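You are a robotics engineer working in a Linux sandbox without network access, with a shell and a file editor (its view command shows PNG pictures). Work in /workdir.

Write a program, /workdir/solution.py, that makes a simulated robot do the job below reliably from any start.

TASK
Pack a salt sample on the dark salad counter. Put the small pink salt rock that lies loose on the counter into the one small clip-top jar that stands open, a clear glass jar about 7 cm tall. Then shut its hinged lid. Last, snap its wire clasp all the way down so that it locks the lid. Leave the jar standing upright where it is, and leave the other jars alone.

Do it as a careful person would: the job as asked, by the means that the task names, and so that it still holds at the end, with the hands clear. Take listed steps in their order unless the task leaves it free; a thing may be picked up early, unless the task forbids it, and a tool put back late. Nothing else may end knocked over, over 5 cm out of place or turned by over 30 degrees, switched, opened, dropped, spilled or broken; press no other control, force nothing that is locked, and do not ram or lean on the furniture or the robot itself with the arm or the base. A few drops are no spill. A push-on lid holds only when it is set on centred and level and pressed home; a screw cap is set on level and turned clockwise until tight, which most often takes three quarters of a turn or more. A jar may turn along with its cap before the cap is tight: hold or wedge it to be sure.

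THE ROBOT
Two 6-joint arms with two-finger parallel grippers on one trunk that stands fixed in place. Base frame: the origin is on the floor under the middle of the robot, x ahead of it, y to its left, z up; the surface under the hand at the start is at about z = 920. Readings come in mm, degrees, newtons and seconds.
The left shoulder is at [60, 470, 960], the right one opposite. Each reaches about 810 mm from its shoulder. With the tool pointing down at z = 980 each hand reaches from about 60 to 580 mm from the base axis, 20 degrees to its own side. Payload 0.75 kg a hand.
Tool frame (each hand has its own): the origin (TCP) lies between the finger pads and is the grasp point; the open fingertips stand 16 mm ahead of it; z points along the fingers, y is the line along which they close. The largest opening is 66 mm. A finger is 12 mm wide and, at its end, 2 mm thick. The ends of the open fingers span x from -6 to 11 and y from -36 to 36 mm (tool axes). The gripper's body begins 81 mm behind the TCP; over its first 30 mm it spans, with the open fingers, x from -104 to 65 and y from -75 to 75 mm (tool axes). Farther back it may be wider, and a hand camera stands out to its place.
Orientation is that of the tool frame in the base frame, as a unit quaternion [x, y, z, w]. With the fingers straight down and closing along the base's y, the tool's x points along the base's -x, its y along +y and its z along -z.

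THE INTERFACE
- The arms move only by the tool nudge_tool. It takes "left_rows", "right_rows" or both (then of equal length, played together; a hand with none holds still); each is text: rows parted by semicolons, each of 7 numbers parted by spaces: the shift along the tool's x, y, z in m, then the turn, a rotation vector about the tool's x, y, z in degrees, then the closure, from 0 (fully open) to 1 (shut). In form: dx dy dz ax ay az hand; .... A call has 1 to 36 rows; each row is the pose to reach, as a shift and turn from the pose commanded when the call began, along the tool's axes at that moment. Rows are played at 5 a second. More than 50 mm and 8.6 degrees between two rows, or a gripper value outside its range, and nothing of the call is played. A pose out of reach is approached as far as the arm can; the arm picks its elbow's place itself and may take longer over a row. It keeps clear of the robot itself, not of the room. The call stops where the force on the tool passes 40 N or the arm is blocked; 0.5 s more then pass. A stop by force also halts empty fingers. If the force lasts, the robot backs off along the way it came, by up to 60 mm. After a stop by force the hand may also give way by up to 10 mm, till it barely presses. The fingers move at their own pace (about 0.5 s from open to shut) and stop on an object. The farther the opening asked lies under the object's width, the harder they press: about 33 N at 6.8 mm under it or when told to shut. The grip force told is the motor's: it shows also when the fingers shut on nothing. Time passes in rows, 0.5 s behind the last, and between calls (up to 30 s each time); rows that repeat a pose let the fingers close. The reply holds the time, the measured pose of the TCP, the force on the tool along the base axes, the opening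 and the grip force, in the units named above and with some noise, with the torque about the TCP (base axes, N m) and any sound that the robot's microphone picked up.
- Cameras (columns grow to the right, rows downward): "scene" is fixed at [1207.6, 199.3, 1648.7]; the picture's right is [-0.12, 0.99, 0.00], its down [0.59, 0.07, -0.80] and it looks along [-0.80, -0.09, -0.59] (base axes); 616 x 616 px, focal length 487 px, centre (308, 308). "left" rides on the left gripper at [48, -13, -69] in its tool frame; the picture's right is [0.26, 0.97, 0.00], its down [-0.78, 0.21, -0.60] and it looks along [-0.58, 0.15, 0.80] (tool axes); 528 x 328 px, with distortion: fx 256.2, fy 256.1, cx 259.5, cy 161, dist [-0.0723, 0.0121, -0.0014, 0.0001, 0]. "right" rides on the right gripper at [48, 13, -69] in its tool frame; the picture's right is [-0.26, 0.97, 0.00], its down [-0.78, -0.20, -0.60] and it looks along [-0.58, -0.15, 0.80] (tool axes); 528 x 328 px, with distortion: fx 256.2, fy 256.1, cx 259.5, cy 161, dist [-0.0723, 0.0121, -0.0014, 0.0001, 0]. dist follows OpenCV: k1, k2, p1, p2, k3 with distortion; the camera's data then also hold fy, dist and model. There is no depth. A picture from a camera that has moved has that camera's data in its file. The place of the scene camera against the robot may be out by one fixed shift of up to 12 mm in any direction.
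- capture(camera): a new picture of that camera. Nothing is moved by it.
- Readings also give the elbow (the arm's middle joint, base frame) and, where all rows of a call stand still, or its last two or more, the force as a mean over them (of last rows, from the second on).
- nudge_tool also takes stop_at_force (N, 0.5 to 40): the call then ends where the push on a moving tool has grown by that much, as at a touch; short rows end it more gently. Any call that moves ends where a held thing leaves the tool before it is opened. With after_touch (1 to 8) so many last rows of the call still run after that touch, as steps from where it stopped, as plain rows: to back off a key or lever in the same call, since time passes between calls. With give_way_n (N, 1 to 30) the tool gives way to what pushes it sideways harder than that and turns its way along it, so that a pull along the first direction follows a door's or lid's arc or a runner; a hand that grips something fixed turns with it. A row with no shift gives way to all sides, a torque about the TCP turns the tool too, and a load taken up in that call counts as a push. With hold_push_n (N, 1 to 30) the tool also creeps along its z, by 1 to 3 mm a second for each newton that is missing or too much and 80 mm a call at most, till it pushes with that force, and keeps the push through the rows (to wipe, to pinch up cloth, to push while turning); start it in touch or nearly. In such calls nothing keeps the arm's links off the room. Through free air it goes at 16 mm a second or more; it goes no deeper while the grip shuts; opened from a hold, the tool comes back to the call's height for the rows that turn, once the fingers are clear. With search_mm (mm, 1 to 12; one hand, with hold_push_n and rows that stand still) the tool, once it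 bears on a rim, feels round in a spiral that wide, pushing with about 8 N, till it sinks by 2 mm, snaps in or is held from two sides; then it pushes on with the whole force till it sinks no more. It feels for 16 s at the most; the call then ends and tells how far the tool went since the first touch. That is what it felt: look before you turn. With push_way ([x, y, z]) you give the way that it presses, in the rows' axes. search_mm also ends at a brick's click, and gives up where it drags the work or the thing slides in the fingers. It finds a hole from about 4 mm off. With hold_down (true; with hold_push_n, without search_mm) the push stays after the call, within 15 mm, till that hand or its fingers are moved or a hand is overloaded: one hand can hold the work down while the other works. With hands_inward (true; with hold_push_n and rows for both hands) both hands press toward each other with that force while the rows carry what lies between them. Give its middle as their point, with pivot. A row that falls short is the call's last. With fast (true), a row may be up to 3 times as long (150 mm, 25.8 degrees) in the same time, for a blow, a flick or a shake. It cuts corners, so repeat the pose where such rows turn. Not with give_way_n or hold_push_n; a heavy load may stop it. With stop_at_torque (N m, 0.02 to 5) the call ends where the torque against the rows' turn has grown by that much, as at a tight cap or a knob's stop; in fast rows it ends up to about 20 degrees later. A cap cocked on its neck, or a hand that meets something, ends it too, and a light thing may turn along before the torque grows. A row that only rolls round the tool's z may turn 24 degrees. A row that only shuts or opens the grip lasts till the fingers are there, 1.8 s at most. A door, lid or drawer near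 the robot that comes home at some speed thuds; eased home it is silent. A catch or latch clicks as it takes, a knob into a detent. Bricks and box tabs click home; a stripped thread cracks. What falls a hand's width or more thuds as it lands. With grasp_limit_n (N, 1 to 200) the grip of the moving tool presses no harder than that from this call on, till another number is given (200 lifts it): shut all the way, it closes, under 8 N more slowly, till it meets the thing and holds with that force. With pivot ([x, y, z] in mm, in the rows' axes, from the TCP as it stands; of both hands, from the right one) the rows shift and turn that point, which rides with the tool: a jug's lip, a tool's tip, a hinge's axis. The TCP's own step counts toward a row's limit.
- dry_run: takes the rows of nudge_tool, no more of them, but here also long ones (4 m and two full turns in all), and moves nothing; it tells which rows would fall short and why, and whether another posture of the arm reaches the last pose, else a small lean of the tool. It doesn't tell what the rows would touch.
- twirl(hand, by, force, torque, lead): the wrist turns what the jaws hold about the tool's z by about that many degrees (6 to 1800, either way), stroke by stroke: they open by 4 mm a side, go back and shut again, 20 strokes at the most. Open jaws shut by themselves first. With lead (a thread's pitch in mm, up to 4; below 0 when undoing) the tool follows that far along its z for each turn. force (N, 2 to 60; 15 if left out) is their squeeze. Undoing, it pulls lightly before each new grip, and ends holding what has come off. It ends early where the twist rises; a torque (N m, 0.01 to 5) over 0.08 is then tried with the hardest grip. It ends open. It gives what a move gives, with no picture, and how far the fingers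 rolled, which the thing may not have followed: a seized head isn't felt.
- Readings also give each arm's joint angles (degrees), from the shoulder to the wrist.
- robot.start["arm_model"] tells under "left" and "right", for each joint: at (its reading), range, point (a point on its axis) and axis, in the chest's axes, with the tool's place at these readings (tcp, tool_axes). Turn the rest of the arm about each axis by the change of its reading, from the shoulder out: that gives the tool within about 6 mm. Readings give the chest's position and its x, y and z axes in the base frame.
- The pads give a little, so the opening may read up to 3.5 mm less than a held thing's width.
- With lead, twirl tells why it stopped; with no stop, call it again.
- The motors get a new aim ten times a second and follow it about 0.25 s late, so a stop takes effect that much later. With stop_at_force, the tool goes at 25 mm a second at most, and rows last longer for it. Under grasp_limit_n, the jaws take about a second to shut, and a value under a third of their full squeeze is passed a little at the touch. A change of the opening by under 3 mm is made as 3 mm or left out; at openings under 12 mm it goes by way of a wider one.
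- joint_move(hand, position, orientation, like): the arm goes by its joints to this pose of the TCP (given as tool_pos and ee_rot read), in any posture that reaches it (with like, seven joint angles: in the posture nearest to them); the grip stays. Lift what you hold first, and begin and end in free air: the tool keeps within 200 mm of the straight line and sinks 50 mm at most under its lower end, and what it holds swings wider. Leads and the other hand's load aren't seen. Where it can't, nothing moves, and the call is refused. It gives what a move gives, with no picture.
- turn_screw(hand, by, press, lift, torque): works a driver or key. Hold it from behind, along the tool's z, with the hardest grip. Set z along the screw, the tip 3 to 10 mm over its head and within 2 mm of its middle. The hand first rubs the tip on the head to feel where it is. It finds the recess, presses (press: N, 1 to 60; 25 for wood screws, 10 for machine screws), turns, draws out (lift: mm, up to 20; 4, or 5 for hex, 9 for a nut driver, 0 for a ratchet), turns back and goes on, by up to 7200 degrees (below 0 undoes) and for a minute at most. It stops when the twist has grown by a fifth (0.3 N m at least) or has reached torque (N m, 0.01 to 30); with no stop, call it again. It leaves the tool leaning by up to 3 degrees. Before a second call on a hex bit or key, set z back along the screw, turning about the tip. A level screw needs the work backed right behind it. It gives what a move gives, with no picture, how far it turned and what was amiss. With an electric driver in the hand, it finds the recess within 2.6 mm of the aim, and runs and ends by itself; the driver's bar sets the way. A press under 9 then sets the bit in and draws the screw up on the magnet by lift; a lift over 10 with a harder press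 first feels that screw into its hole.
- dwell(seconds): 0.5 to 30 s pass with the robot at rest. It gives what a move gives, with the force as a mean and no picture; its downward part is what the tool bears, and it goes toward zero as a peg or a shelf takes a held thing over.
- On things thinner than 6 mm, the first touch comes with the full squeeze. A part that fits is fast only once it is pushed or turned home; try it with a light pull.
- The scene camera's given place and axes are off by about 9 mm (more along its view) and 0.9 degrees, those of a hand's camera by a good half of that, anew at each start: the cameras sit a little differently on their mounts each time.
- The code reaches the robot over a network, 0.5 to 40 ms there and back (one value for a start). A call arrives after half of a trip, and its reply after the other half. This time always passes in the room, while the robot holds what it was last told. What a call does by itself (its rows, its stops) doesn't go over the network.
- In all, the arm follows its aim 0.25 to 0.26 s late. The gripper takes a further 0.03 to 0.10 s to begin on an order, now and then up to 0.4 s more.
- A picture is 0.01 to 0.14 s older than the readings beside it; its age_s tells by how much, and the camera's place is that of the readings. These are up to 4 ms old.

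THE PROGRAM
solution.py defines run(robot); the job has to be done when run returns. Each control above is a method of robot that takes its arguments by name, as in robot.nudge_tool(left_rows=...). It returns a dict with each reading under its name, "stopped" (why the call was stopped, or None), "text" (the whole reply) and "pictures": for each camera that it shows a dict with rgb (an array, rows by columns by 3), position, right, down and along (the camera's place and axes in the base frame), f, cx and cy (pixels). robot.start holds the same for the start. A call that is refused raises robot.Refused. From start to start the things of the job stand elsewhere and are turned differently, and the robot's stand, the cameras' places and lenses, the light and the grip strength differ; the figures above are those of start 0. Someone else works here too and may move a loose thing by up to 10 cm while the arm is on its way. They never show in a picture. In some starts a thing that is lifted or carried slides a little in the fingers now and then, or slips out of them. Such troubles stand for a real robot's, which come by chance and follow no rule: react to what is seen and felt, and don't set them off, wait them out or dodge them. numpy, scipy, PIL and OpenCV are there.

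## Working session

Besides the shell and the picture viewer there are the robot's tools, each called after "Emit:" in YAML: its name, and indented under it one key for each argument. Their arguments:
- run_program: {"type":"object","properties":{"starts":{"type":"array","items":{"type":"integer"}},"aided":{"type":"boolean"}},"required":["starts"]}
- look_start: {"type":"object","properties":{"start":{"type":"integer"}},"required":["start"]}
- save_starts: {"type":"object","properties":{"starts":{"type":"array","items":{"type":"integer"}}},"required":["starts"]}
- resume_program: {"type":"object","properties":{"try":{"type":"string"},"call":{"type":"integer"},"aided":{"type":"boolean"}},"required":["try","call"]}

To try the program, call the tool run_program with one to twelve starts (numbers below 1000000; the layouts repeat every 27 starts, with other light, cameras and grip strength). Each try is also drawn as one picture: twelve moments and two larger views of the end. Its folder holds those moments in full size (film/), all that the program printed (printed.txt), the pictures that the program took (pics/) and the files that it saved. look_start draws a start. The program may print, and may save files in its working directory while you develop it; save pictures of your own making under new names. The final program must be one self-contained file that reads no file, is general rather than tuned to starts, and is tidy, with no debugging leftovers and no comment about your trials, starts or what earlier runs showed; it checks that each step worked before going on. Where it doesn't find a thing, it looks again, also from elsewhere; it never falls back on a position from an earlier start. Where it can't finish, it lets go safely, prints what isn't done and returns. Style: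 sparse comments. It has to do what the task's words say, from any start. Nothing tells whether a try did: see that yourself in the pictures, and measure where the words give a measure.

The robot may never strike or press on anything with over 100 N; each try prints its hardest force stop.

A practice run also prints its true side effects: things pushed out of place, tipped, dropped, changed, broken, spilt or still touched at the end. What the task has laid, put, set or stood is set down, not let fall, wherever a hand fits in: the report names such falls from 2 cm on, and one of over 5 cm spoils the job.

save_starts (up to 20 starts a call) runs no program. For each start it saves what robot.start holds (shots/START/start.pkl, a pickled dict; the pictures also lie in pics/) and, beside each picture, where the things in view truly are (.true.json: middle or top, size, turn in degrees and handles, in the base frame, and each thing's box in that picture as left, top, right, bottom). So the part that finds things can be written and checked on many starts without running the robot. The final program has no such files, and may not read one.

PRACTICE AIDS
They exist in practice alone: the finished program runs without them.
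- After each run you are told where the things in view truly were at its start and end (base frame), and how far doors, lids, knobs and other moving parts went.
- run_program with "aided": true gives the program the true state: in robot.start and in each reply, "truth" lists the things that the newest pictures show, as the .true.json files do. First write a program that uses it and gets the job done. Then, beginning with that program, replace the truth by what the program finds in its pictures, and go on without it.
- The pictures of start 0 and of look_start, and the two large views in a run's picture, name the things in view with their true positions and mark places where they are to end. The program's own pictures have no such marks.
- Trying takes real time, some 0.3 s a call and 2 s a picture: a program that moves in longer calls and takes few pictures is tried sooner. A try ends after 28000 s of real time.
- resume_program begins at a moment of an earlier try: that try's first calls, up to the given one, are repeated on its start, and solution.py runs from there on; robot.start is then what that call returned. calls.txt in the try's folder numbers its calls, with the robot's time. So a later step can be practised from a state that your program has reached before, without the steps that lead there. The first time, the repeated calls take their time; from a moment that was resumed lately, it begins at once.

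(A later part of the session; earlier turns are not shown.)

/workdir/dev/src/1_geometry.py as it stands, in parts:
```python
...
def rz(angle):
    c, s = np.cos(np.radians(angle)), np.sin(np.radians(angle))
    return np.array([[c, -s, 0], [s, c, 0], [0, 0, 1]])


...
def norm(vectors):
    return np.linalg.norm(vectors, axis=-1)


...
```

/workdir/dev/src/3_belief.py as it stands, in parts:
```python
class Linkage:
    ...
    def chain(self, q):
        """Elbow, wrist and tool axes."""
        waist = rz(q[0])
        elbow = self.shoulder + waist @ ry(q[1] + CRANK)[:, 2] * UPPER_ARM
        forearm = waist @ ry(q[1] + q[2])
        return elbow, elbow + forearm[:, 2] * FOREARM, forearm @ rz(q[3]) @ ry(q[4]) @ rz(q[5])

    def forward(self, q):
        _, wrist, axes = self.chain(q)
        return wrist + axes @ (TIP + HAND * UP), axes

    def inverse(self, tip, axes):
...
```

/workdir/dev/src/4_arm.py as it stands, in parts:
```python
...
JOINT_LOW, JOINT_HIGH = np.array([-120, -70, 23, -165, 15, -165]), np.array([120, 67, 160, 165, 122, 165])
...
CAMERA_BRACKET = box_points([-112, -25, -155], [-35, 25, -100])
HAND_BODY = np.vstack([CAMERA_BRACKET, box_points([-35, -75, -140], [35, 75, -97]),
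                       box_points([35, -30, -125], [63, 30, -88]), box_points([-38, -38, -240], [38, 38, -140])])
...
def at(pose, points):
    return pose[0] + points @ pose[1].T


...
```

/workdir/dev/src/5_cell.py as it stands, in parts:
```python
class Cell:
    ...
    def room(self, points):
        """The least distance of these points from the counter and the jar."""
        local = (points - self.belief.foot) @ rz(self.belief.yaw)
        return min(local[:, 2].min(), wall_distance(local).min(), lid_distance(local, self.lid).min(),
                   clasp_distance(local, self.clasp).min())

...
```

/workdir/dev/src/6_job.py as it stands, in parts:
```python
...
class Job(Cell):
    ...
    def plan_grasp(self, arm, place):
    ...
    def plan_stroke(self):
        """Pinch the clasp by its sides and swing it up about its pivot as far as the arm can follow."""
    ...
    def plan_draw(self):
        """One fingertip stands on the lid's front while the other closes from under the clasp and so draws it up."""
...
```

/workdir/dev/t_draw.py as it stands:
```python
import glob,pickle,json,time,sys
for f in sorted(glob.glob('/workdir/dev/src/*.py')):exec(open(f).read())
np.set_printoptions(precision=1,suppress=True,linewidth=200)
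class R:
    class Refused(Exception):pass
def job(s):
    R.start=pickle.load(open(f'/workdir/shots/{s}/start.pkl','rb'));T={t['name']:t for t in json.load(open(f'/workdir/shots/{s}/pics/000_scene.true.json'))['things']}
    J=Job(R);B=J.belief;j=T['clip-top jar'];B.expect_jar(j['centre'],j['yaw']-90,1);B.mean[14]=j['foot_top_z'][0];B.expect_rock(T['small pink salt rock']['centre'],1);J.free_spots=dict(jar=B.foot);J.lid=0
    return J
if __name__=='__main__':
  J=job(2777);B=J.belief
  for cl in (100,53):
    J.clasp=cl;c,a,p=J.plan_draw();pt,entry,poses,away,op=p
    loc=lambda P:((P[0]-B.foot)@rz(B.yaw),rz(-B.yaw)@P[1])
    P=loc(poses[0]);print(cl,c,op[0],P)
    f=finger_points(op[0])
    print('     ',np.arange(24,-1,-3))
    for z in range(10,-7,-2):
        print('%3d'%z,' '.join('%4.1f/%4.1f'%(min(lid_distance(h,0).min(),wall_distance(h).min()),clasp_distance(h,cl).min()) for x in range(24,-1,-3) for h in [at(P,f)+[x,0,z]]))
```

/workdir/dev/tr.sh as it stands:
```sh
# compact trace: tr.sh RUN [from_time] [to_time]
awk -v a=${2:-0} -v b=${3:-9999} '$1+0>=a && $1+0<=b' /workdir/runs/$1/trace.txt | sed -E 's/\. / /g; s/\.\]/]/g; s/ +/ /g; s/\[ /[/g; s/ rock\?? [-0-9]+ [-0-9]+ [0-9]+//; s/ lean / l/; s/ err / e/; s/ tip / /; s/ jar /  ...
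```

Emit:
run_program:
  starts: [300000,300001,300002,300003,300004,300005,300006,300007,300008,300009,300010,300011]

```text
start 300000: the program ran to its end; ended at 156 s after 88 calls; force stops 0; side effects: none; picture: runs/044_start300000/film.png
truly, at the start (base frame, mm): small pink salt rock middle [628.0, -366.0, 937.0], turned -108.0 degrees; clip-top jar middle [512.0, -418.0, 959.0], turned -131.0 degrees; clip-top jar lid middle [558.0, -458.0, 1024.0], turned to 125.0 degrees (shut 0.0, open 125.0); clip-top jar clasp middle [469.0, -380.0, 961.0], turned to 100.0 degrees (shut 0.0, open 100.0)
truly, at the end (base frame, mm): small pink salt rock middle [519.0, -416.0, 942.0], turned -113.0 degrees; clip-top jar middle [510.0, -416.0, 959.0], turned -130.0 degrees; clip-top jar lid middle [510.0, -416.0, 1002.0], turned to -0.0 degrees (shut 0.0, open 125.0); clip-top jar clasp middle [478.0, -388.0, 990.0], turned to 0.0 degrees (shut 0.0, open 100.0)
truly, parts that move: clip-top jar lid turns from 0 (shut) to 125 (open) degrees: 125 at the start, -0 to 125 on the way, -0 at the end; clip-top jar clasp turns from 0 (shut) to 100 (open) degrees: 100 at the start, -0 to 100 on the way, 0 at the end

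start 300001: the program ran to its end; ended at 230 s after 118 calls; force stops 0; side effects: none; picture: runs/044_start300001/film.png
truly, at the start (base frame, mm): small pink salt rock middle [438.0, 276.0, 937.0], turned 22.0 degrees; clip-top jar middle [455.0, -110.0, 958.0], turned -56.0 degrees; clip-top jar lid middle [506.0, -76.0, 1023.0], turned to 125.0 degrees (shut 0.0, open 125.0); clip-top jar clasp middle [407.0, -142.0, 960.0], turned to 100.0 degrees (shut 0.0, open 100.0); clump of cucumber slices middle [549.0, -386.0, 1023.0], turned -149.0 degrees; clump of cucumber slices middle [524.0, -430.0, 1023.0], turned -89.0 degrees; big cork lid middle [574.0, -429.0, 1131.0], turned 97.0 degrees; clump of cucumber slices middle [530.0, -407.0, 985.0], turned -116.0 degrees; clump of cucumber slices middle [571.0, -379.0, 985.0], turned -176.0 degrees; clump of cucumber slices middle [599.0, -385.0, 1023.0], turned 151.0 degrees; clump of cucumber slices middle [544.0, -389.0, 947.0], turned -143.0 degrees; big pickle jar middle [574.0, -429.0, 1022.0], turned 97.0 degrees; clump of cucumber slices middle [550.0, -473.0, 1023.0], turned -29.0 degrees; clump of cucumber slices middle [594.0, -383.0, 947.0], turned 157.0 degrees; iced tea dispenser middle [662.0, 720.0, 1117.0], turned 97.0 degrees; clump of cucumber slices middle [624.0, -428.0, 1023.0], turned 91.0 degrees
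truly, at the end (base frame, mm): small pink salt rock middle [457.0, -106.0, 940.0], turned 28.0 degrees; clip-top jar middle [454.0, -112.0, 958.0], turned -55.0 degrees; clip-top jar lid middle [454.0, -112.0, 1001.0], turned to -0.0 degrees (shut 0.0, open 125.0); clip-top jar clasp middle [420.0, -136.0, 989.0], turned to 0.0 degrees (shut 0.0, open 100.0); big cork lid middle [574.0, -429.0, 1131.0], turned 97.0 degrees; clump of cucumber slices middle [524.0, -430.0, 1023.0], turned -89.0 degrees; clump of cucumber slices middle [549.0, -386.0, 1023.0], turned -149.0 degrees; clump of cucumber slices middle [550.0, -473.0, 1023.0], turned -29.0 degrees; clump of cucumber slices middle [530.0, -407.0, 985.0], turned -116.0 degrees; clump of cucumber slices middle [533.0, -457.0, 985.0], turned -56.0 degrees; clump of cucumber slices middle [525.0, -435.0, 947.0], turned -83.0 degrees; big pickle jar middle [574.0, -429.0, 1022.0], turned 97.0 degrees; clump of cucumber slices middle [571.0, -379.0, 985.0], turned -176.0 degrees; clump of cucumber slices middle [599.0, -385.0, 1023.0], turned 151.0 degrees; clump of cucumber slices middle [600.0, -472.0, 1023.0], turned 31.0 degrees; clump of cucumber slices middle [544.0, -389.0, 947.0], turned -143.0 degrees
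truly, parts that move: clip-top jar lid turns from 0 (shut) to 125 (open) degrees: 125 at the start, -0 to 125 on the way, -0 at the end; clip-top jar clasp turns from 0 (shut) to 100 (open) degrees: 100 at the start, 0 to 100 on the way, 0 at the end

start 300002: the program ran to its end; ended at 274 s after 131 calls; force stops 0; side effects: none; picture: runs/044_start300002/film.png
truly, at the start (base frame, mm): small pink salt rock middle [585.0, 369.0, 933.0], turned 172.0 degrees; clip-top jar middle [512.0, -20.0, 954.0], turned -5.0 degrees; clip-top jar lid middle [517.0, 41.0, 1019.0], turned to 125.0 degrees (shut 0.0, open 125.0); clip-top jar clasp middle [506.0, -77.0, 956.0], turned to 100.0 degrees (shut 0.0, open 100.0); clump of cucumber slices middle [563.0, -303.0, 1019.0], turned -158.0 degrees; clump of cucumber slices middle [532.0, -343.0, 1019.0], turned -98.0 degrees; clump of cucumber slices middle [541.0, -321.0, 981.0], turned -125.0 degrees; big cork lid middle [582.0, -349.0, 1127.0], turned 88.0 degrees; clump of cucumber slices middle [586.0, -300.0, 981.0], turned 175.0 degrees; clump of cucumber slices middle [558.0, -305.0, 943.0], turned -152.0 degrees; clump of cucumber slices middle [536.0, -371.0, 981.0], turned -65.0 degrees; clump of cucumber slices middle [532.0, -348.0, 943.0], turned -92.0 degrees; clump of cucumber slices middle [612.0, -310.0, 1019.0], turned 142.0 degrees; big pickle jar middle [582.0, -349.0, 1018.0], turned 88.0 degrees
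truly, at the end (base frame, mm): small pink salt rock middle [511.0, -30.0, 935.0], turned 163.0 degrees; clip-top jar middle [514.0, -23.0, 954.0], turned -4.0 degrees; clip-top jar lid middle [514.0, -23.0, 997.0], turned to -0.0 degrees (shut 0.0, open 125.0); clip-top jar clasp middle [510.0, -65.0, 985.0], turned to 0.0 degrees (shut 0.0, open 100.0); big cork lid middle [582.0, -349.0, 1127.0], turned 88.0 degrees; clump of cucumber slices middle [532.0, -343.0, 1019.0], turned -98.0 degrees; clump of cucumber slices middle [551.0, -389.0, 1019.0], turned -38.0 degrees; clump of cucumber slices middle [536.0, -371.0, 981.0], turned -65.0 degrees; clump of cucumber slices middle [541.0, -321.0, 981.0], turned -125.0 degrees; clump of cucumber slices middle [563.0, -303.0, 1019.0], turned -158.0 degrees; clump of cucumber slices middle [601.0, -396.0, 1019.0], turned 22.0 degrees; clump of cucumber slices middle [532.0, -348.0, 943.0], turned -92.0 degrees; clump of cucumber slices middle [578.0, -399.0, 981.0], turned -5.0 degrees; big pickle jar middle [582.0, -349.0, 1018.0], turned 88.0 degrees; clump of cucumber slices middle [555.0, -392.0, 943.0], turned -32.0 degrees; clump of cucumber slices middle [612.0, -310.0, 1019.0], turned 142.0 degrees
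truly, parts that move: clip-top jar lid turns from 0 (shut) to 125 (open) degrees: 125 at the start, -0 to 125 on the way, -0 at the end; clip-top jar clasp turns from 0 (shut) to 100 (open) degrees: 100 at the start, -0 to 100 on the way, 0 at the end; iced tea dispenser lid turns from 0 (shut) to 125 (open) degrees: -0 at the start, -0 to -0 on the way, -0 at the end

start 300003: the program ran to its end; ended at 161 s after 85 calls; force stops 0; side effects: none; picture: runs/044_start300003/film.png
truly, at the start (base frame, mm): small pink salt rock middle [545.0, -85.0, 944.0], turned 129.0 degrees; clip-top jar middle [398.0, -164.0, 966.0], turned -72.0 degrees; clip-top jar lid middle [456.0, -145.0, 1031.0], turned to 125.0 degrees (shut 0.0, open 125.0); clip-top jar clasp middle [343.0, -182.0, 968.0], turned to 100.0 degrees (shut 0.0, open 100.0); clump of cucumber slices middle [529.0, -605.0, 1031.0], turned -160.0 degrees; big cork lid middle [547.0, -652.0, 1139.0], turned 86.0 degrees; clump of cucumber slices middle [552.0, -602.0, 993.0], turned 173.0 degrees
truly, at the end (base frame, mm): small pink salt rock middle [398.0, -149.0, 947.0], turned 117.0 degrees; clip-top jar middle [398.0, -161.0, 966.0], turned -72.0 degrees; clip-top jar lid middle [398.0, -161.0, 1009.0], turned to -0.0 degrees (shut 0.0, open 125.0); clip-top jar clasp middle [358.0, -174.0, 997.0], turned to 0.0 degrees (shut 0.0, open 100.0); big cork lid middle [547.0, -652.0, 1139.0], turned 86.0 degrees; clump of cucumber slices middle [552.0, -602.0, 993.0], turned 173.0 degrees; clump of cucumber slices middle [501.0, -672.0, 993.0], turned -67.0 degrees; clump of cucumber slices middle [579.0, -613.0, 1031.0], turned 140.0 degrees; clump of cucumber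 slices middle [524.0, -607.0, 955.0], turned -154.0 degrees; clump of cucumber slices middle [497.0, -649.0, 955.0], turned -94.0 degrees; big pickle jar middle [547.0, -652.0, 1030.0], turned 86.0 degrees; clump of cucumber slices middle [574.0, -610.0, 955.0], turned 146.0 degrees
truly, parts that move: clip-top jar lid turns from 0 (shut) to 125 (open) degrees: 125 at the start, -0 to 125 on the way, -0 at the end; clip-top jar clasp turns from 0 (shut) to 100 (open) degrees: 100 at the start, -0 to 100 on the way, 0 at the end

start 300004: the program ran to its end; ended at 202 s after 102 calls; force stops 0; side effects: none; picture: runs/044_start300004/film.png
truly, at the start (base frame, mm): small pink salt rock middle [361.0, 252.0, 928.0], turned -161.0 degrees; clip-top jar middle [403.0, -12.0, 950.0], turned 153.0 degrees; clip-top jar lid middle [375.0, -67.0, 1015.0], turned to 125.0 degrees (shut 0.0, open 125.0); clip-top jar clasp middle [428.0, 39.0, 952.0], turned to 100.0 degrees (shut 0.0, open 100.0); clump of cucumber slices middle [505.0, -387.0, 1015.0], turned -158.0 degrees; clump of cucumber slices middle [483.0, -405.0, 977.0], turned -125.0 degrees; big cork lid middle [524.0, -433.0, 1123.0], turned 88.0 degrees
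truly, at the end (base frame, mm): small pink salt rock middle [396.0, -26.0, 931.0], turned -140.0 degrees; clip-top jar middle [406.0, -17.0, 950.0], turned 156.0 degrees; clip-top jar lid middle [406.0, -17.0, 992.0], turned to -0.0 degrees (shut 0.0, open 125.0); clip-top jar clasp middle [423.0, 21.0, 981.0], turned to 0.0 degrees (shut 0.0, open 100.0); big cork lid middle [524.0, -433.0, 1123.0], turned 88.0 degrees; clump of cucumber slices middle [474.0, -426.0, 1015.0], turned -98.0 degrees; clump of cucumber slices middle [493.0, -473.0, 1015.0], turned -38.0 degrees; clump of cucumber slices middle [505.0, -387.0, 1015.0], turned -158.0 degrees; clump of cucumber slices middle [478.0, -454.0, 977.0], turned -65.0 degrees; clump of cucumber slices middle [483.0, -405.0, 977.0], turned -125.0 degrees; big pickle jar middle [524.0, -433.0, 1014.0], turned 88.0 degrees; clump of cucumber slices middle [542.0, -480.0, 1015.0], turned 22.0 degrees; clump of cucumber slices middle [474.0, -431.0, 939.0], turned -92.0 degrees; clump of cucumber slices middle [519.0, -483.0, 977.0], turned -5.0 degrees; clump of cucumber slices middle [555.0, -394.0, 1015.0], turned 142.0 degrees; clump of cucumber slices middle [528.0, -384.0, 977.0], turned 175.0 degrees
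truly, parts that move: clip-top jar lid turns from 0 (shut) to 125 (open) degrees: 125 at the start, -0 to 125 on the way, -0 at the end; clip-top jar clasp turns from 0 (shut) to 100 (open) degrees: 100 at the start, -0 to 100 on the way, 0 at the end

start 300005: the program ran to its end; ended at 195 s after 98 calls; force stops 0; side effects: none; picture: runs/044_start300005/film.png
truly, at the start (base frame, mm): small pink salt rock middle [446.0, 251.0, 935.0], turned 71.0 degrees; clip-top jar middle [468.0, 71.0, 956.0], turned -162.0 degrees; clip-top jar lid middle [487.0, 13.0, 1021.0], turned to 125.0 degrees (shut 0.0, open 125.0); clip-top jar clasp middle [451.0, 126.0, 958.0], turned to 100.0 degrees (shut 0.0, open 100.0); clump of cucumber slices middle [530.0, -353.0, 1021.0], turned -40.0 degrees; clump of cucumber slices middle [512.0, -306.0, 1021.0], turned -100.0 degrees; big cork lid middle [562.0, -314.0, 1129.0], turned 86.0 degrees; clump of cucumber slices middle [516.0, -334.0, 983.0], turned -67.0 degrees; clump of cucumber slices middle [556.0, -364.0, 983.0], turned -7.0 degrees; clump of cucumber slices middle [579.0, -361.0, 1021.0], turned 20.0 degrees; clump of cucumber slices middle [534.0, -356.0, 945.0], turned -34.0 degrees; clump of cucumber slices middle [522.0, -285.0, 983.0], turned -127.0 degrees; clump of cucumber slices middle [512.0, -311.0, 945.0], turned -94.0 degrees; big pickle jar middle [562.0, -314.0, 1020.0], turned 86.0 degrees; clump of cucumber slices middle [544.0, -267.0, 1021.0], turned -160.0 degrees; clump of cucumber slices middle [602.0, -344.0, 983.0], turned 53.0 degrees
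truly, at the end (base frame, mm): small pink salt rock middle [471.0, 61.0, 938.0], turned 140.0 degrees; clip-top jar middle [466.0, 69.0, 956.0], turned -165.0 degrees; clip-top jar lid middle [466.0, 69.0, 999.0], turned to -0.0 degrees (shut 0.0, open 125.0); clip-top jar clasp middle [455.0, 110.0, 987.0], turned to 0.0 degrees (shut 0.0, open 100.0); big cork lid middle [562.0, -314.0, 1129.0], turned 86.0 degrees; clump of cucumber slices middle [530.0, -353.0, 1021.0], turned -40.0 degrees; clump of cucumber slices middle [512.0, -306.0, 1021.0], turned -100.0 degrees; clump of cucumber slices middle [516.0, -334.0, 983.0], turned -67.0 degrees; clump of cucumber slices middle [579.0, -361.0, 1021.0], turned 20.0 degrees; clump of cucumber slices middle [522.0, -285.0, 983.0], turned -127.0 degrees; clump of cucumber slices middle [544.0, -267.0, 1021.0], turned -160.0 degrees; clump of cucumber slices middle [556.0, -364.0, 983.0], turned -7.0 degrees; big pickle jar middle [562.0, -314.0, 1020.0], turned 86.0 degrees; clump of cucumber slices middle [512.0, -311.0, 945.0], turned -94.0 degrees; clump of cucumber slices middle [534.0, -356.0, 945.0], turned -34.0 degrees; clump of cucumber slices middle [611.0, -323.0, 1021.0], turned 80.0 degrees
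truly, parts that move: clip-top jar lid turns from 0 (shut) to 125 (open) degrees: 125 at the start, -0 to 125 on the way, -0 at the end; clip-top jar clasp turns from 0 (shut) to 100 (open) degrees: 100 at the start, -0 to 100 on the way, 0 at the end

start 300006: the program ran to its end; ended at 208 s after 111 calls; force stops 2, the hardest at 40 N; side effects: none; picture: runs/044_start300006/film.png
truly, at the start (base frame, mm): small pink salt rock middle [542.0, 141.0, 928.0], turned 171.0 degrees; clip-top jar middle [466.0, -44.0, 950.0], turned -94.0 degrees; clip-top jar lid middle [527.0, -49.0, 1015.0], turned to 125.0 degrees (shut 0.0, open 125.0); clip-top jar clasp middle [408.0, -40.0, 952.0], turned to 100.0 degrees (shut 0.0, open 100.0)
truly, at the end (base frame, mm): small pink salt rock middle [464.0, -32.0, 932.0], turned 106.0 degrees; clip-top jar middle [460.0, -39.0, 950.0], turned -97.0 degrees; clip-top jar lid middle [460.0, -39.0, 993.0], turned to -0.0 degrees (shut 0.0, open 125.0); clip-top jar clasp middle [418.0, -34.0, 981.0], turned to 0.0 degrees (shut 0.0, open 100.0); big cork lid middle [491.0, -572.0, 1123.0], turned 87.0 degrees; clump of cucumber slices middle [442.0, -565.0, 1015.0], turned -99.0 degrees; clump of cucumber slices middle [473.0, -526.0, 1015.0], turned -159.0 degrees; clump of cucumber slices middle [450.0, -543.0, 977.0], turned -126.0 degrees; clump of cucumber slices middle [460.0, -611.0, 1015.0], turned -39.0 degrees; clump of cucumber slices middle [522.0, -533.0, 1015.0], turned 141.0 degrees; clump of cucumber slices middle [446.0, -593.0, 977.0], turned -66.0 degrees; clump of cucumber slices middle [496.0, -522.0, 977.0], turned 174.0 degrees; big pickle jar middle [491.0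, -572.0, 1014.0], turned 87.0 degrees; clump of cucumber slices middle [468.0, -528.0, 939.0], turned -153.0 degrees; clump of cucumber slices middle [441.0, -570.0, 939.0], turned -93.0 degrees; clump of cucumber slices middle [540.0, -580.0, 1015.0], turned 81.0 degrees
truly, parts that move: clip-top jar lid turns from 0 (shut) to 125 (open) degrees: 125 at the start, -0 to 125 on the way, -0 at the end; clip-top jar clasp turns from 0 (shut) to 100 (open) degrees: 100 at the start, -0 to 100 on the way, 0 at the end

start 300007: the program ran to its end; ended at 253 s after 133 calls; force stops 0; side effects: none; picture: runs/044_start300007/film.png
truly, at the start (base frame, mm): small pink salt rock middle [532.0, 62.0, 944.0], turned 115.0 degrees; clip-top jar middle [473.0, -132.0, 966.0], turned 170.0 degrees; clip-top jar lid middle [463.0, -192.0, 1031.0], turned to 125.0 degrees (shut 0.0, open 125.0); clip-top jar clasp middle [483.0, -75.0, 968.0], turned to 100.0 degrees (shut 0.0, open 100.0)
truly, at the end (base frame, mm): small pink salt rock middle [463.0, -141.0, 949.0], turned 131.0 degrees; clip-top jar middle [471.0, -130.0, 966.0], turned 168.0 degrees; clip-top jar lid middle [471.0, -130.0, 1008.0], turned to -0.0 degrees (shut 0.0, open 125.0); clip-top jar clasp middle [480.0, -89.0, 997.0], turned to 0.0 degrees (shut 0.0, open 100.0); clump of cucumber slices middle [543.0, -597.0, 1031.0], turned -100.0 degrees; big cork lid middle [593.0, -606.0, 1139.0], turned 86.0 degrees; clump of cucumber slices middle [576.0, -559.0, 1031.0], turned -160.0 degrees; clump of cucumber slices middle [553.0, -576.0, 993.0], turned -127.0 degrees; clump of cucumber slices middle [543.0, -602.0, 955.0], turned -94.0 degrees; clump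 of cucumber slices middle [599.0, -556.0, 993.0], turned 173.0 degrees; clump of cucumber slices middle [571.0, -561.0, 955.0], turned -154.0 degrees; big pickle jar middle [593.0, -606.0, 1030.0], turned 86.0 degrees; clump of cucumber slices middle [625.0, -568.0, 1031.0], turned 140.0 degrees; clump of cucumber slices middle [642.0, -615.0, 1031.0], turned 80.0 degrees
truly, parts that move: clip-top jar lid turns from 0 (shut) to 125 (open) degrees: 125 at the start, -0 to 125 on the way, -0 at the end; clip-top jar clasp turns from 0 (shut) to 100 (open) degrees: 100 at the start, -0 to 100 on the way, 0 at the end

start 300008: the program ran to its end; ended at 267 s after 157 calls; force stops 0; side effects: none; picture: runs/044_start300008/film.png
truly, at the start (base frame, mm): small pink salt rock middle [539.0, 92.0, 930.0], turned 178.0 degrees; clip-top jar middle [460.0, -56.0, 951.0], turned 84.0 degrees; clip-top jar lid middle [400.0, -50.0, 1016.0], turned to 125.0 degrees (shut 0.0, open 125.0); clip-top jar clasp middle [517.0, -61.0, 953.0], turned to 100.0 degrees (shut 0.0, open 100.0)
truly, at the end (base frame, mm): small pink salt rock middle [475.0, -60.0, 935.0], turned -33.0 degrees; clip-top jar middle [467.0, -56.0, 951.0], turned 97.0 degrees; clip-top jar lid middle [467.0, -56.0, 994.0], turned to -0.0 degrees (shut 0.0, open 125.0); clip-top jar clasp middle [525.0, -49.0, 958.0], turned to 86.7 degrees (shut 0.0, open 100.0); big cork lid middle [576.0, -506.0, 1124.0], turned 84.0 degrees; clump of cucumber slices middle [527.0, -495.0, 1016.0], turned -102.0 degrees; clump of cucumber slices middle [560.0, -458.0, 1016.0], turned -162.0 degrees; clump of cucumber slices middle [542.0, -543.0, 1016.0], turned -42.0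 degrees; clump of cucumber slices middle [537.0, -474.0, 978.0], turned -129.0 degrees; clump of cucumber slices middle [529.0, -524.0, 978.0], turned -69.0 degrees; clump of cucumber slices middle [526.0, -500.0, 940.0], turned -96.0 degrees; big pickle jar middle [576.0, -506.0, 1015.0], turned 84.0 degrees; clump of cucumber slices middle [584.0, -457.0, 978.0], turned 171.0 degrees; clump of cucumber slices middle [609.0, -469.0, 1016.0], turned 138.0 degrees; clump of cucumber slices middle [591.0, -554.0, 1016.0], turned 18.0 degrees; clump of cucumber slices middle [555.0, -460.0, 940.0], turned -156.0 degrees
truly, parts that move: clip-top jar lid turns from 0 (shut) to 125 (open) degrees: 125 at the start, -0 to 125 on the way, -0 at the end; clip-top jar clasp turns from 0 (shut) to 100 (open) degrees: 100 at the start, 86.6 to 100 on the way, 86.7 at the end
trying again: neither hand can work the clasp where the jar stands
trying again: neither hand can work the clasp where the jar stands
trying again: neither hand can work the clasp where the jar stands
trying again: neither hand can work the clasp where the jar stands
trying again: neither hand can work the clasp where the jar stands
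trying again: neither hand can work the clasp where the jar stands
trying again: neither hand can work the clasp where the jar stands
trying again: neither hand can work the clasp where the jar stands
trying again: neither hand can work the clasp where the jar stands
trying again: neither hand can work the clasp where the jar stands
trying again: neither hand can work the clasp where the jar stands
trying again: neither hand can work the clasp where the jar stands
trying again: neither hand can work the clasp where the jar stands
trying again: neither hand can work the clasp where the jar stands
Not finished, it did not work in repeated tries: the clasp is not locked.

start 300009: the program ran to its end; ended at 228 s after 104 calls; force stops 1, the hardest at 40 N; side effects: none; picture: runs/044_start300009/film.png
truly, at the start (base frame, mm): small pink salt rock middle [702.0, 102.0, 927.0], turned 108.0 degrees; clip-top jar middle [574.0, -167.0, 948.0], turned 47.0 degrees; clip-top jar lid middle [529.0, -126.0, 1013.0], turned to 125.0 degrees (shut 0.0, open 125.0); clip-top jar clasp middle [617.0, -206.0, 950.0], turned to 100.0 degrees (shut 0.0, open 100.0); iced tea dispenser middle [721.0, 664.0, 1107.0], turned 96.0 degrees
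truly, at the end (base frame, mm): small pink salt rock middle [570.0, -166.0, 932.0], turned 104.0 degrees; clip-top jar middle [572.0, -166.0, 948.0], turned 46.0 degrees; clip-top jar lid middle [572.0, -166.0, 991.0], turned to -0.0 degrees (shut 0.0, open 125.0); clip-top jar clasp middle [602.0, -195.0, 979.0], turned to 0.0 degrees (shut 0.0, open 100.0)
truly, parts that move: clip-top jar lid turns from 0 (shut) to 125 (open) degrees: 125 at the start, -0 to 125 on the way, -0 at the end; clip-top jar clasp turns from 0 (shut) to 100 (open) degrees: 100 at the start, -0 to 100 on the way, 0 at the end

start 300010: the program ran to its end; ended at 228 s after 117 calls; force stops 0; side effects: none; picture: runs/044_start300010/film.png
truly, at the start (base frame, mm): small pink salt rock middle [675.0, 295.0, 925.0], turned 179.0 degrees; clip-top jar middle [557.0, 70.0, 947.0], turned -133.0 degrees; clip-top jar lid middle [601.0, 28.0, 1012.0], turned to 125.0 degrees (shut 0.0, open 125.0); clip-top jar clasp middle [515.0, 109.0, 949.0], turned to 100.0 degrees (shut 0.0, open 100.0); clump of cucumber slices middle [558.0, -357.0, 1012.0], turned -43.0 degrees; clump of cucumber slices middle [544.0, -309.0, 1012.0], turned -103.0 degrees; big cork lid middle [592.0, -320.0, 1120.0], turned 83.0 degrees; clump of cucumber slices middle [545.0, -338.0, 974.0], turned -70.0 degrees; clump of cucumber slices middle [584.0, -370.0, 974.0], turned -10.0 degrees; clump of cucumber slices middle [607.0, -368.0, 1012.0], turned 17.0 degrees; clump of cucumber slices middle [562.0, -360.0, 936.0], turned -37.0 degrees; clump of cucumber slices middle [554.0, -288.0, 974.0], turned -130.0 degrees; clump of cucumber slices middle [543.0, -314.0, 936.0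], turned -97.0 degrees; big pickle jar middle [592.0, -320.0, 1011.0], turned 83.0 degrees; clump of cucumber slices middle [578.0, -273.0, 1012.0], turned -163.0 degrees; clump of cucumber slices middle [612.0, -366.0, 936.0], turned 23.0 degrees
truly, at the end (base frame, mm): small pink salt rock middle [563.0, 58.0, 928.0], turned 74.0 degrees; clip-top jar middle [563.0, 68.0, 947.0], turned -131.0 degrees; clip-top jar lid middle [563.0, 68.0, 990.0], turned to -0.0 degrees (shut 0.0, open 125.0); clip-top jar clasp middle [532.0, 96.0, 978.0], turned to 0.0 degrees (shut 0.0, open 100.0); big cork lid middle [592.0, -320.0, 1120.0], turned 83.0 degrees; clump of cucumber slices middle [558.0, -357.0, 1012.0], turned -43.0 degrees; clump of cucumber slices middle [544.0, -309.0, 1012.0], turned -103.0 degrees; clump of cucumber slices middle [545.0, -338.0, 974.0], turned -70.0 degrees; clump of cucumber slices middle [607.0, -368.0, 1012.0], turned 17.0 degrees; clump of cucumber slices middle [554.0, -288.0, 974.0], turned -130.0 degrees; clump of cucumber slices middle [584.0, -370.0, 974.0], turned -10.0 degrees; clump of cucumber slices middle [578.0, -273.0, 1012.0], turned -163.0 degrees; clump of cucumber slices middle [543.0, -314.0, 936.0], turned -97.0 degrees; big pickle jar middle [592.0, -320.0, 1011.0], turned 83.0 degrees; clump of cucumber slices middle [562.0, -360.0, 936.0], turned -37.0 degrees; clump of cucumber slices middle [641.0, -332.0, 1012.0], turned 77.0 degrees
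truly, parts that move: clip-top jar lid turns from 0 (shut) to 125 (open) degrees: 125 at the start, -0 to 125 on the way, -0 at the end; clip-top jar clasp turns from 0 (shut) to 100 (open) degrees: 100 at the start, -0 to 100 on the way, 0 at the end

start 300011: the program ran to its end; ended at 239 s after 119 calls; force stops 0; side effects: none; picture: runs/044_start300011/film.png
truly, at the start (base frame, mm): small pink salt rock middle [532.0, 181.0, 930.0], turned -98.0 degrees; clip-top jar middle [450.0, -72.0, 951.0], turned 45.0 degrees; clip-top jar lid middle [407.0, -29.0, 1016.0], turned to 125.0 degrees (shut 0.0, open 125.0); clip-top jar clasp middle [490.0, -113.0, 953.0], turned to 100.0 degrees (shut 0.0, open 100.0); clump of cucumber slices middle [480.0, -355.0, 1016.0], turned -156.0 degrees; clump of cucumber slices middle [450.0, -396.0, 1016.0], turned -96.0 degrees; big cork lid middle [500.0, -401.0, 1124.0], turned 90.0 degrees; clump of cucumber slices middle [458.0, -374.0, 978.0], turned -123.0 degrees; clump of cucumber slices middle [503.0, -351.0, 978.0], turned 177.0 degrees; clump of cucumber slices middle [529.0, -361.0, 1016.0], turned 144.0 degrees; clump of cucumber slices middle [475.0, -358.0, 940.0], turned -150.0 degrees; big pickle jar middle [500.0, -401.0, 1015.0], turned 90.0 degrees; clump of cucumber slices middle [470.0, -441.0, 1016.0], turned -36.0 degrees; clump of cucumber slices middle [525.0, -358.0, 940.0], turned 150.0 degrees; clump of cucumber slices middle [544.0, -379.0, 978.0], turned 117.0 degrees; clump of cucumber slices middle [520.0, -447.0, 1016.0], turned 24.0 degrees
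truly, at the end (base frame, mm): small pink salt rock middle [438.0, -85.0, 935.0], turned -80.0 degrees; clip-top jar middle [448.0, -73.0, 951.0], turned 48.0 degrees; clip-top jar lid middle [448.0, -73.0, 994.0], turned to -0.0 degrees (shut 0.0, open 125.0); clip-top jar clasp middle [479.0, -100.0, 982.0], turned to 0.0 degrees (shut 0.0, open 100.0); big cork lid middle [500.0, -401.0, 1124.0], turned 90.0 degrees; clump of cucumber slices middle [450.0, -396.0, 1016.0], turned -96.0 degrees; clump of cucumber slices middle [470.0, -441.0, 1016.0], turned -36.0 degrees; clump of cucumber slices middle [480.0, -355.0, 1016.0], turned -156.0 degrees; clump of cucumber slices middle [455.0, -424.0, 978.0], turned -63.0 degrees; clump of cucumber slices middle [458.0, -374.0, 978.0], turned -123.0 degrees; clump of cucumber slices middle [520.0, -447.0, 1016.0], turned 24.0 degrees; big pickle jar middle [500.0, -401.0, 1015.0], turned 90.0 degrees; clump of cucumber slices middle [497.0, -451.0, 978.0], turned -3.0 degrees; clump of cucumber slices middle [450.0, -401.0, 940.0], turned -90.0 degrees; clump of cucumber slices middle [529.0, -361.0, 1016.0], turned 144.0 degrees; clump of cucumber slices middle [503.0, -351.0, 978.0], turned 177.0 degrees
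truly, parts that move: clip-top jar lid turns from 0 (shut) to 125 (open) degrees: 125 at the start, -0 to 125 on the way, -0 at the end; clip-top jar clasp turns from 0 (shut) to 100 (open) degrees: 100 at the start, -0 to 100 on the way, 0 at the end
```

```bash
cd /workdir
sh dev/tr.sh 044_start300008 | grep -m1 -A16 "plan_stroke" | cut -c1-140
cat > dev/t_shift.py <<'E'
from t_draw import *
for s,side in ((38,1),(2777,0),(39,1)):
    J=job(s);B=J.belief;m0=B.mean.copy();print(s)
    for turn in (-20,-10,0,10,20):
        o='%4d'%turn
        for d,side in ((0,0),(20,0),(20,1),(35,1)):
            B.mean=m0.copy();u=J.arms[side].shoulder-B.foot;B.mean[12:14]+=d*u[:2]/norm(u[:2]);B.mean[15]+=turn
            J.clasp=100;J.arm=None;c,a,p=J.plan_draw();c2,a2,p2=J.plan_stroke()
            o+=' | %d%s draw %4.1f %s st %4.1f %s'%(d,'lr'[side],c-2,a.side[0] if a else ' ',c2-2,'%2.0f'%p2[1] if a2 else '  ')
        print(o)
J=job(2217);J.lid=125;B=J.belief;J.free_spots['rock']=B.rock;m0=B.mean.copy()
for d in (20,30,40,50):
    o='%d'%d
    for h in range(0,360,30):
        B.mean=m0.copy();B.mean[12:14]+=d*rz(h)[:2,0];o+=' %4.1f'%J.plan_grasp(J.arms[1],B.rock)[0]
    print(o)
E
python dev/t_shift.py
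```

```text
121.3 PLAN choose_clasp_move/plan_stroke 17.8 right 0.0s
121.3 PLAN choose_clasp_move/plan_draw inf None 0.0s
123.6 r stroke/grip 1 e[1 1 2] [22 -60 117] l15 F [-4 -3 -1] w 44.0 g 0.0 
128.2 r approach/travel 20 e[2 1 1] [60 -1 89] l20 F [-13 -11 -4] w 44.0 g 0.0 
129.9 r stroke/approach 6 e[2 2 4] [62 1 48] l16 F [8 5 6] w 44.0 g 0.1 
131.1 r settle/glide 3 e[0 0 -2] [60 1 33] l15 F [-22 -18 -6] w 44.0 g 0.0 
132.2 r settle/glide 3 e[0 -1 1] [61 2 30] l15 F [-6 -5 2] w 44.0 g 0.0 
134.2 r stroke/grip 7 e[1 0 -3] [62 3 26] l15 F [0 -2 0] w 19.6 g 33.5 
135.6 r lock_clasp/stroke 4 e[-3 4 9] [63 7 41] l27 F [19 18 9] w 19.2 g 32.0 
136.7 r stroke/grip 3 e[-1 2 9] [65 5 41] l27 F [11 13 6] w 44.4 g 0.0 
138.0 r stroke/glide 4 e[0 0 -1] [60 -2 50] l26 F [22 20 2] w 44.4 g 0.0 
139.4 r lock_clasp/withdraw 4 e[-1 -1 -2] [57 -4 91] l30 F [21 20 5] w 44.4 g 0.0 
140.3 r look/grip 2 e[-1 -1 -3] [57 -4 91] l30 F [6 5 -1] w 65.9 g 0.0 
144.7 r look/travel 19 e[0 -1 1] [21 -62 115] l15 F [-25 -17 -14] w 65.9 g 0.1 
144.7 SEE True 0.60 [3.4 0.8 -0.5 -0.2 -0.5 7.3] 1.5 [461.3 -51.3 918.3] yaw 1.6 lid 0 cl 88.7 
144.7 PLAN choose_clasp_move/plan_stroke 17.1 right 0.0s
144.7 PLAN choose_clasp_move/plan_draw inf None 0.0s
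38
 -20 | 0l draw 12.5 r st 11.5 28 | 20l draw 11.7 r st 11.1 28 | 20r draw 12.4 r st 10.0 28 | 35r draw 12.4 r st  8.3 28
 -10 | 0l draw 13.0 r st 14.5 17 | 20l draw 12.2 r st 14.6 17 | 20r draw 13.0 r st 11.5 28 | 35r draw 12.8 r st 10.0 28
   0 | 0l draw  inf   st 16.2 17 | 20l draw 14.3 r st 16.4 17 | 20r draw 13.6 r st 13.9 17 | 35r draw 13.4 r st 12.0 23
  10 | 0l draw  inf   st  inf    | 20l draw  inf   st  inf    | 20r draw  inf   st 15.2 17 | 35r draw  inf   st 13.3 17
  20 | 0l draw  inf   st  inf    | 20l draw 15.7 l st  inf    | 20r draw  inf   st 17.4 17 | 35r draw  inf   st 15.0 17
2777
 -20 | 0l draw  inf   st  inf    | 20l draw  inf   st  inf    | 20r draw  inf   st 16.9 11 | 35r draw  inf   st 13.7 17
 -10 | 0l draw 13.6 l st  inf    | 20l draw 13.6 l st  inf    | 20r draw 12.7 l st 17.2 11 | 35r draw 12.1 l st 15.1 11
   0 | 0l draw 12.8 l st  inf    | 20l draw 13.1 l st  inf    | 20r draw 12.2 l st 17.3 11 | 35r draw 11.7 l st 15.1 11
  10 | 0l draw 12.4 l st  inf    | 20l draw 12.8 l st  inf    | 20r draw 11.8 l st 17.2 11 | 35r draw 11.4 l st 14.5 17
  20 | 0l draw 12.2 l st  inf    | 20l draw 12.1 l st  inf    | 20r draw 11.6 l st 16.2 17 | 35r draw 11.2 l st 13.5 17
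39
 -20 | 0l draw 11.8 r st  9.1 40 | 20l draw 11.0 r st  8.2 40 | 20r draw 11.6 r st  7.3 40 | 35r draw 11.5 r st  7.0 40
 -10 | 0l draw 12.2 r st 11.4 28 | 20l draw 11.4 r st 10.0 40 | 20r draw 12.2 r st  9.5 40 | 35r draw 12.0 r st  8.6 40
   0 | 0l draw 12.7 r st 15.8 17 | 20l draw 11.8 r st 14.7 17 | 20r draw 12.6 r st 11.5 28 | 35r draw 12.6 r st 10.2 28
  10 | 0l draw 13.2 r st  inf    | 20l draw 12.3 r st 17.2 17 | 20r draw 13.2 r st 14.6 17 | 35r draw 13.1 r st 12.2 23
  20 | 0l draw  inf   st  inf    | 20l draw  inf   st  inf    | 20r draw 15.3 r st 16.3 17 | 35r draw 13.7 r st 14.5 17
20  inf  inf  inf  inf  inf  inf  inf  inf  inf  inf  inf  inf
30  inf  inf  inf  inf  inf  inf  inf  inf  inf  inf  inf  inf
40  inf  inf  inf  inf  inf  inf  inf  inf  inf  inf  inf  inf
50  inf  inf  inf  inf  inf  inf  inf  inf  5.3  inf  inf  inf
```

```bash
cd /workdir && cat > dev/t_draw3.py <<'E'
from t_draw import *
J=job(38);B=J.belief
def ch(options):
    for cost,arm,poses,fin in options:
        qs=[arm.inverse(*p) for p in poses]
        if any(q is None for q in qs):continue
        qs=np.array(qs);rm=[];lk=[]
        if (qs<JOINT_LOW-8).any() or (qs>JOINT_HIGH+8).any():continue
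        for q in qs:
            pose=arm.forward(q);e,w,_=arm.chain(q);links=np.vstack([np.linspace(e,w,16)[:-2],np.linspace(arm.shoulder,e,12)]);body=at(pose,HAND_BODY)
            rm.append(J.room(body));lk.append(norm(body[:len(CAMERA_BRACKET),None]-links).min())
        print(arm.side,'%.1f'%cost,(rz(-B.yaw)@poses[1][1])[:,2],qs.min(0).round(),qs.max(0).round(),'room %.0f link %.0f'%(min(rm),min(lk)))
    return np.inf,None,None
J.choose=ch;J.plan_draw()
print([j['range'] for j in R.start['arm_model']['right']['joints']] if 'joints' in R.start['arm_model']['right'] else R.start['arm_model']['right'].keys())
E
python dev/t_draw3.py
```

```text
right 11.1 [-0.5  0.8 -0.3] [ 22.  44.  20.  64.  78. 127.] [ 25.  67.  57.  73.  93. 154.] room 7 link 58
right 11.4 [-0.4  0.9 -0.3] [ 21.  42.  37.  68.  75. 123.] [ 24.  59.  63.  76.  87. 145.] room 3 link 63
right 11.4 [-0.4  0.9 -0.3] [ 21.  43.  33.  68.  75. -56.] [ 24.  61.  61.  75.  87. -33.] room 3 link 89
right 11.7 [-0.4  0.9 -0.2] [ 21.  40.  47.  73.  72. 118.] [ 24.  55.  68.  79.  83. 139.] room -1 link 66
right 11.7 [-0.4  0.9 -0.2] [ 21.  41.  44.  72.  72. -61.] [ 24.  56.  67.  79.  83. -39.] room -1 link 89
dict_keys(['at', 'range', 'point', 'axis', 'slides', 'tcp', 'tool_axes'])
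```

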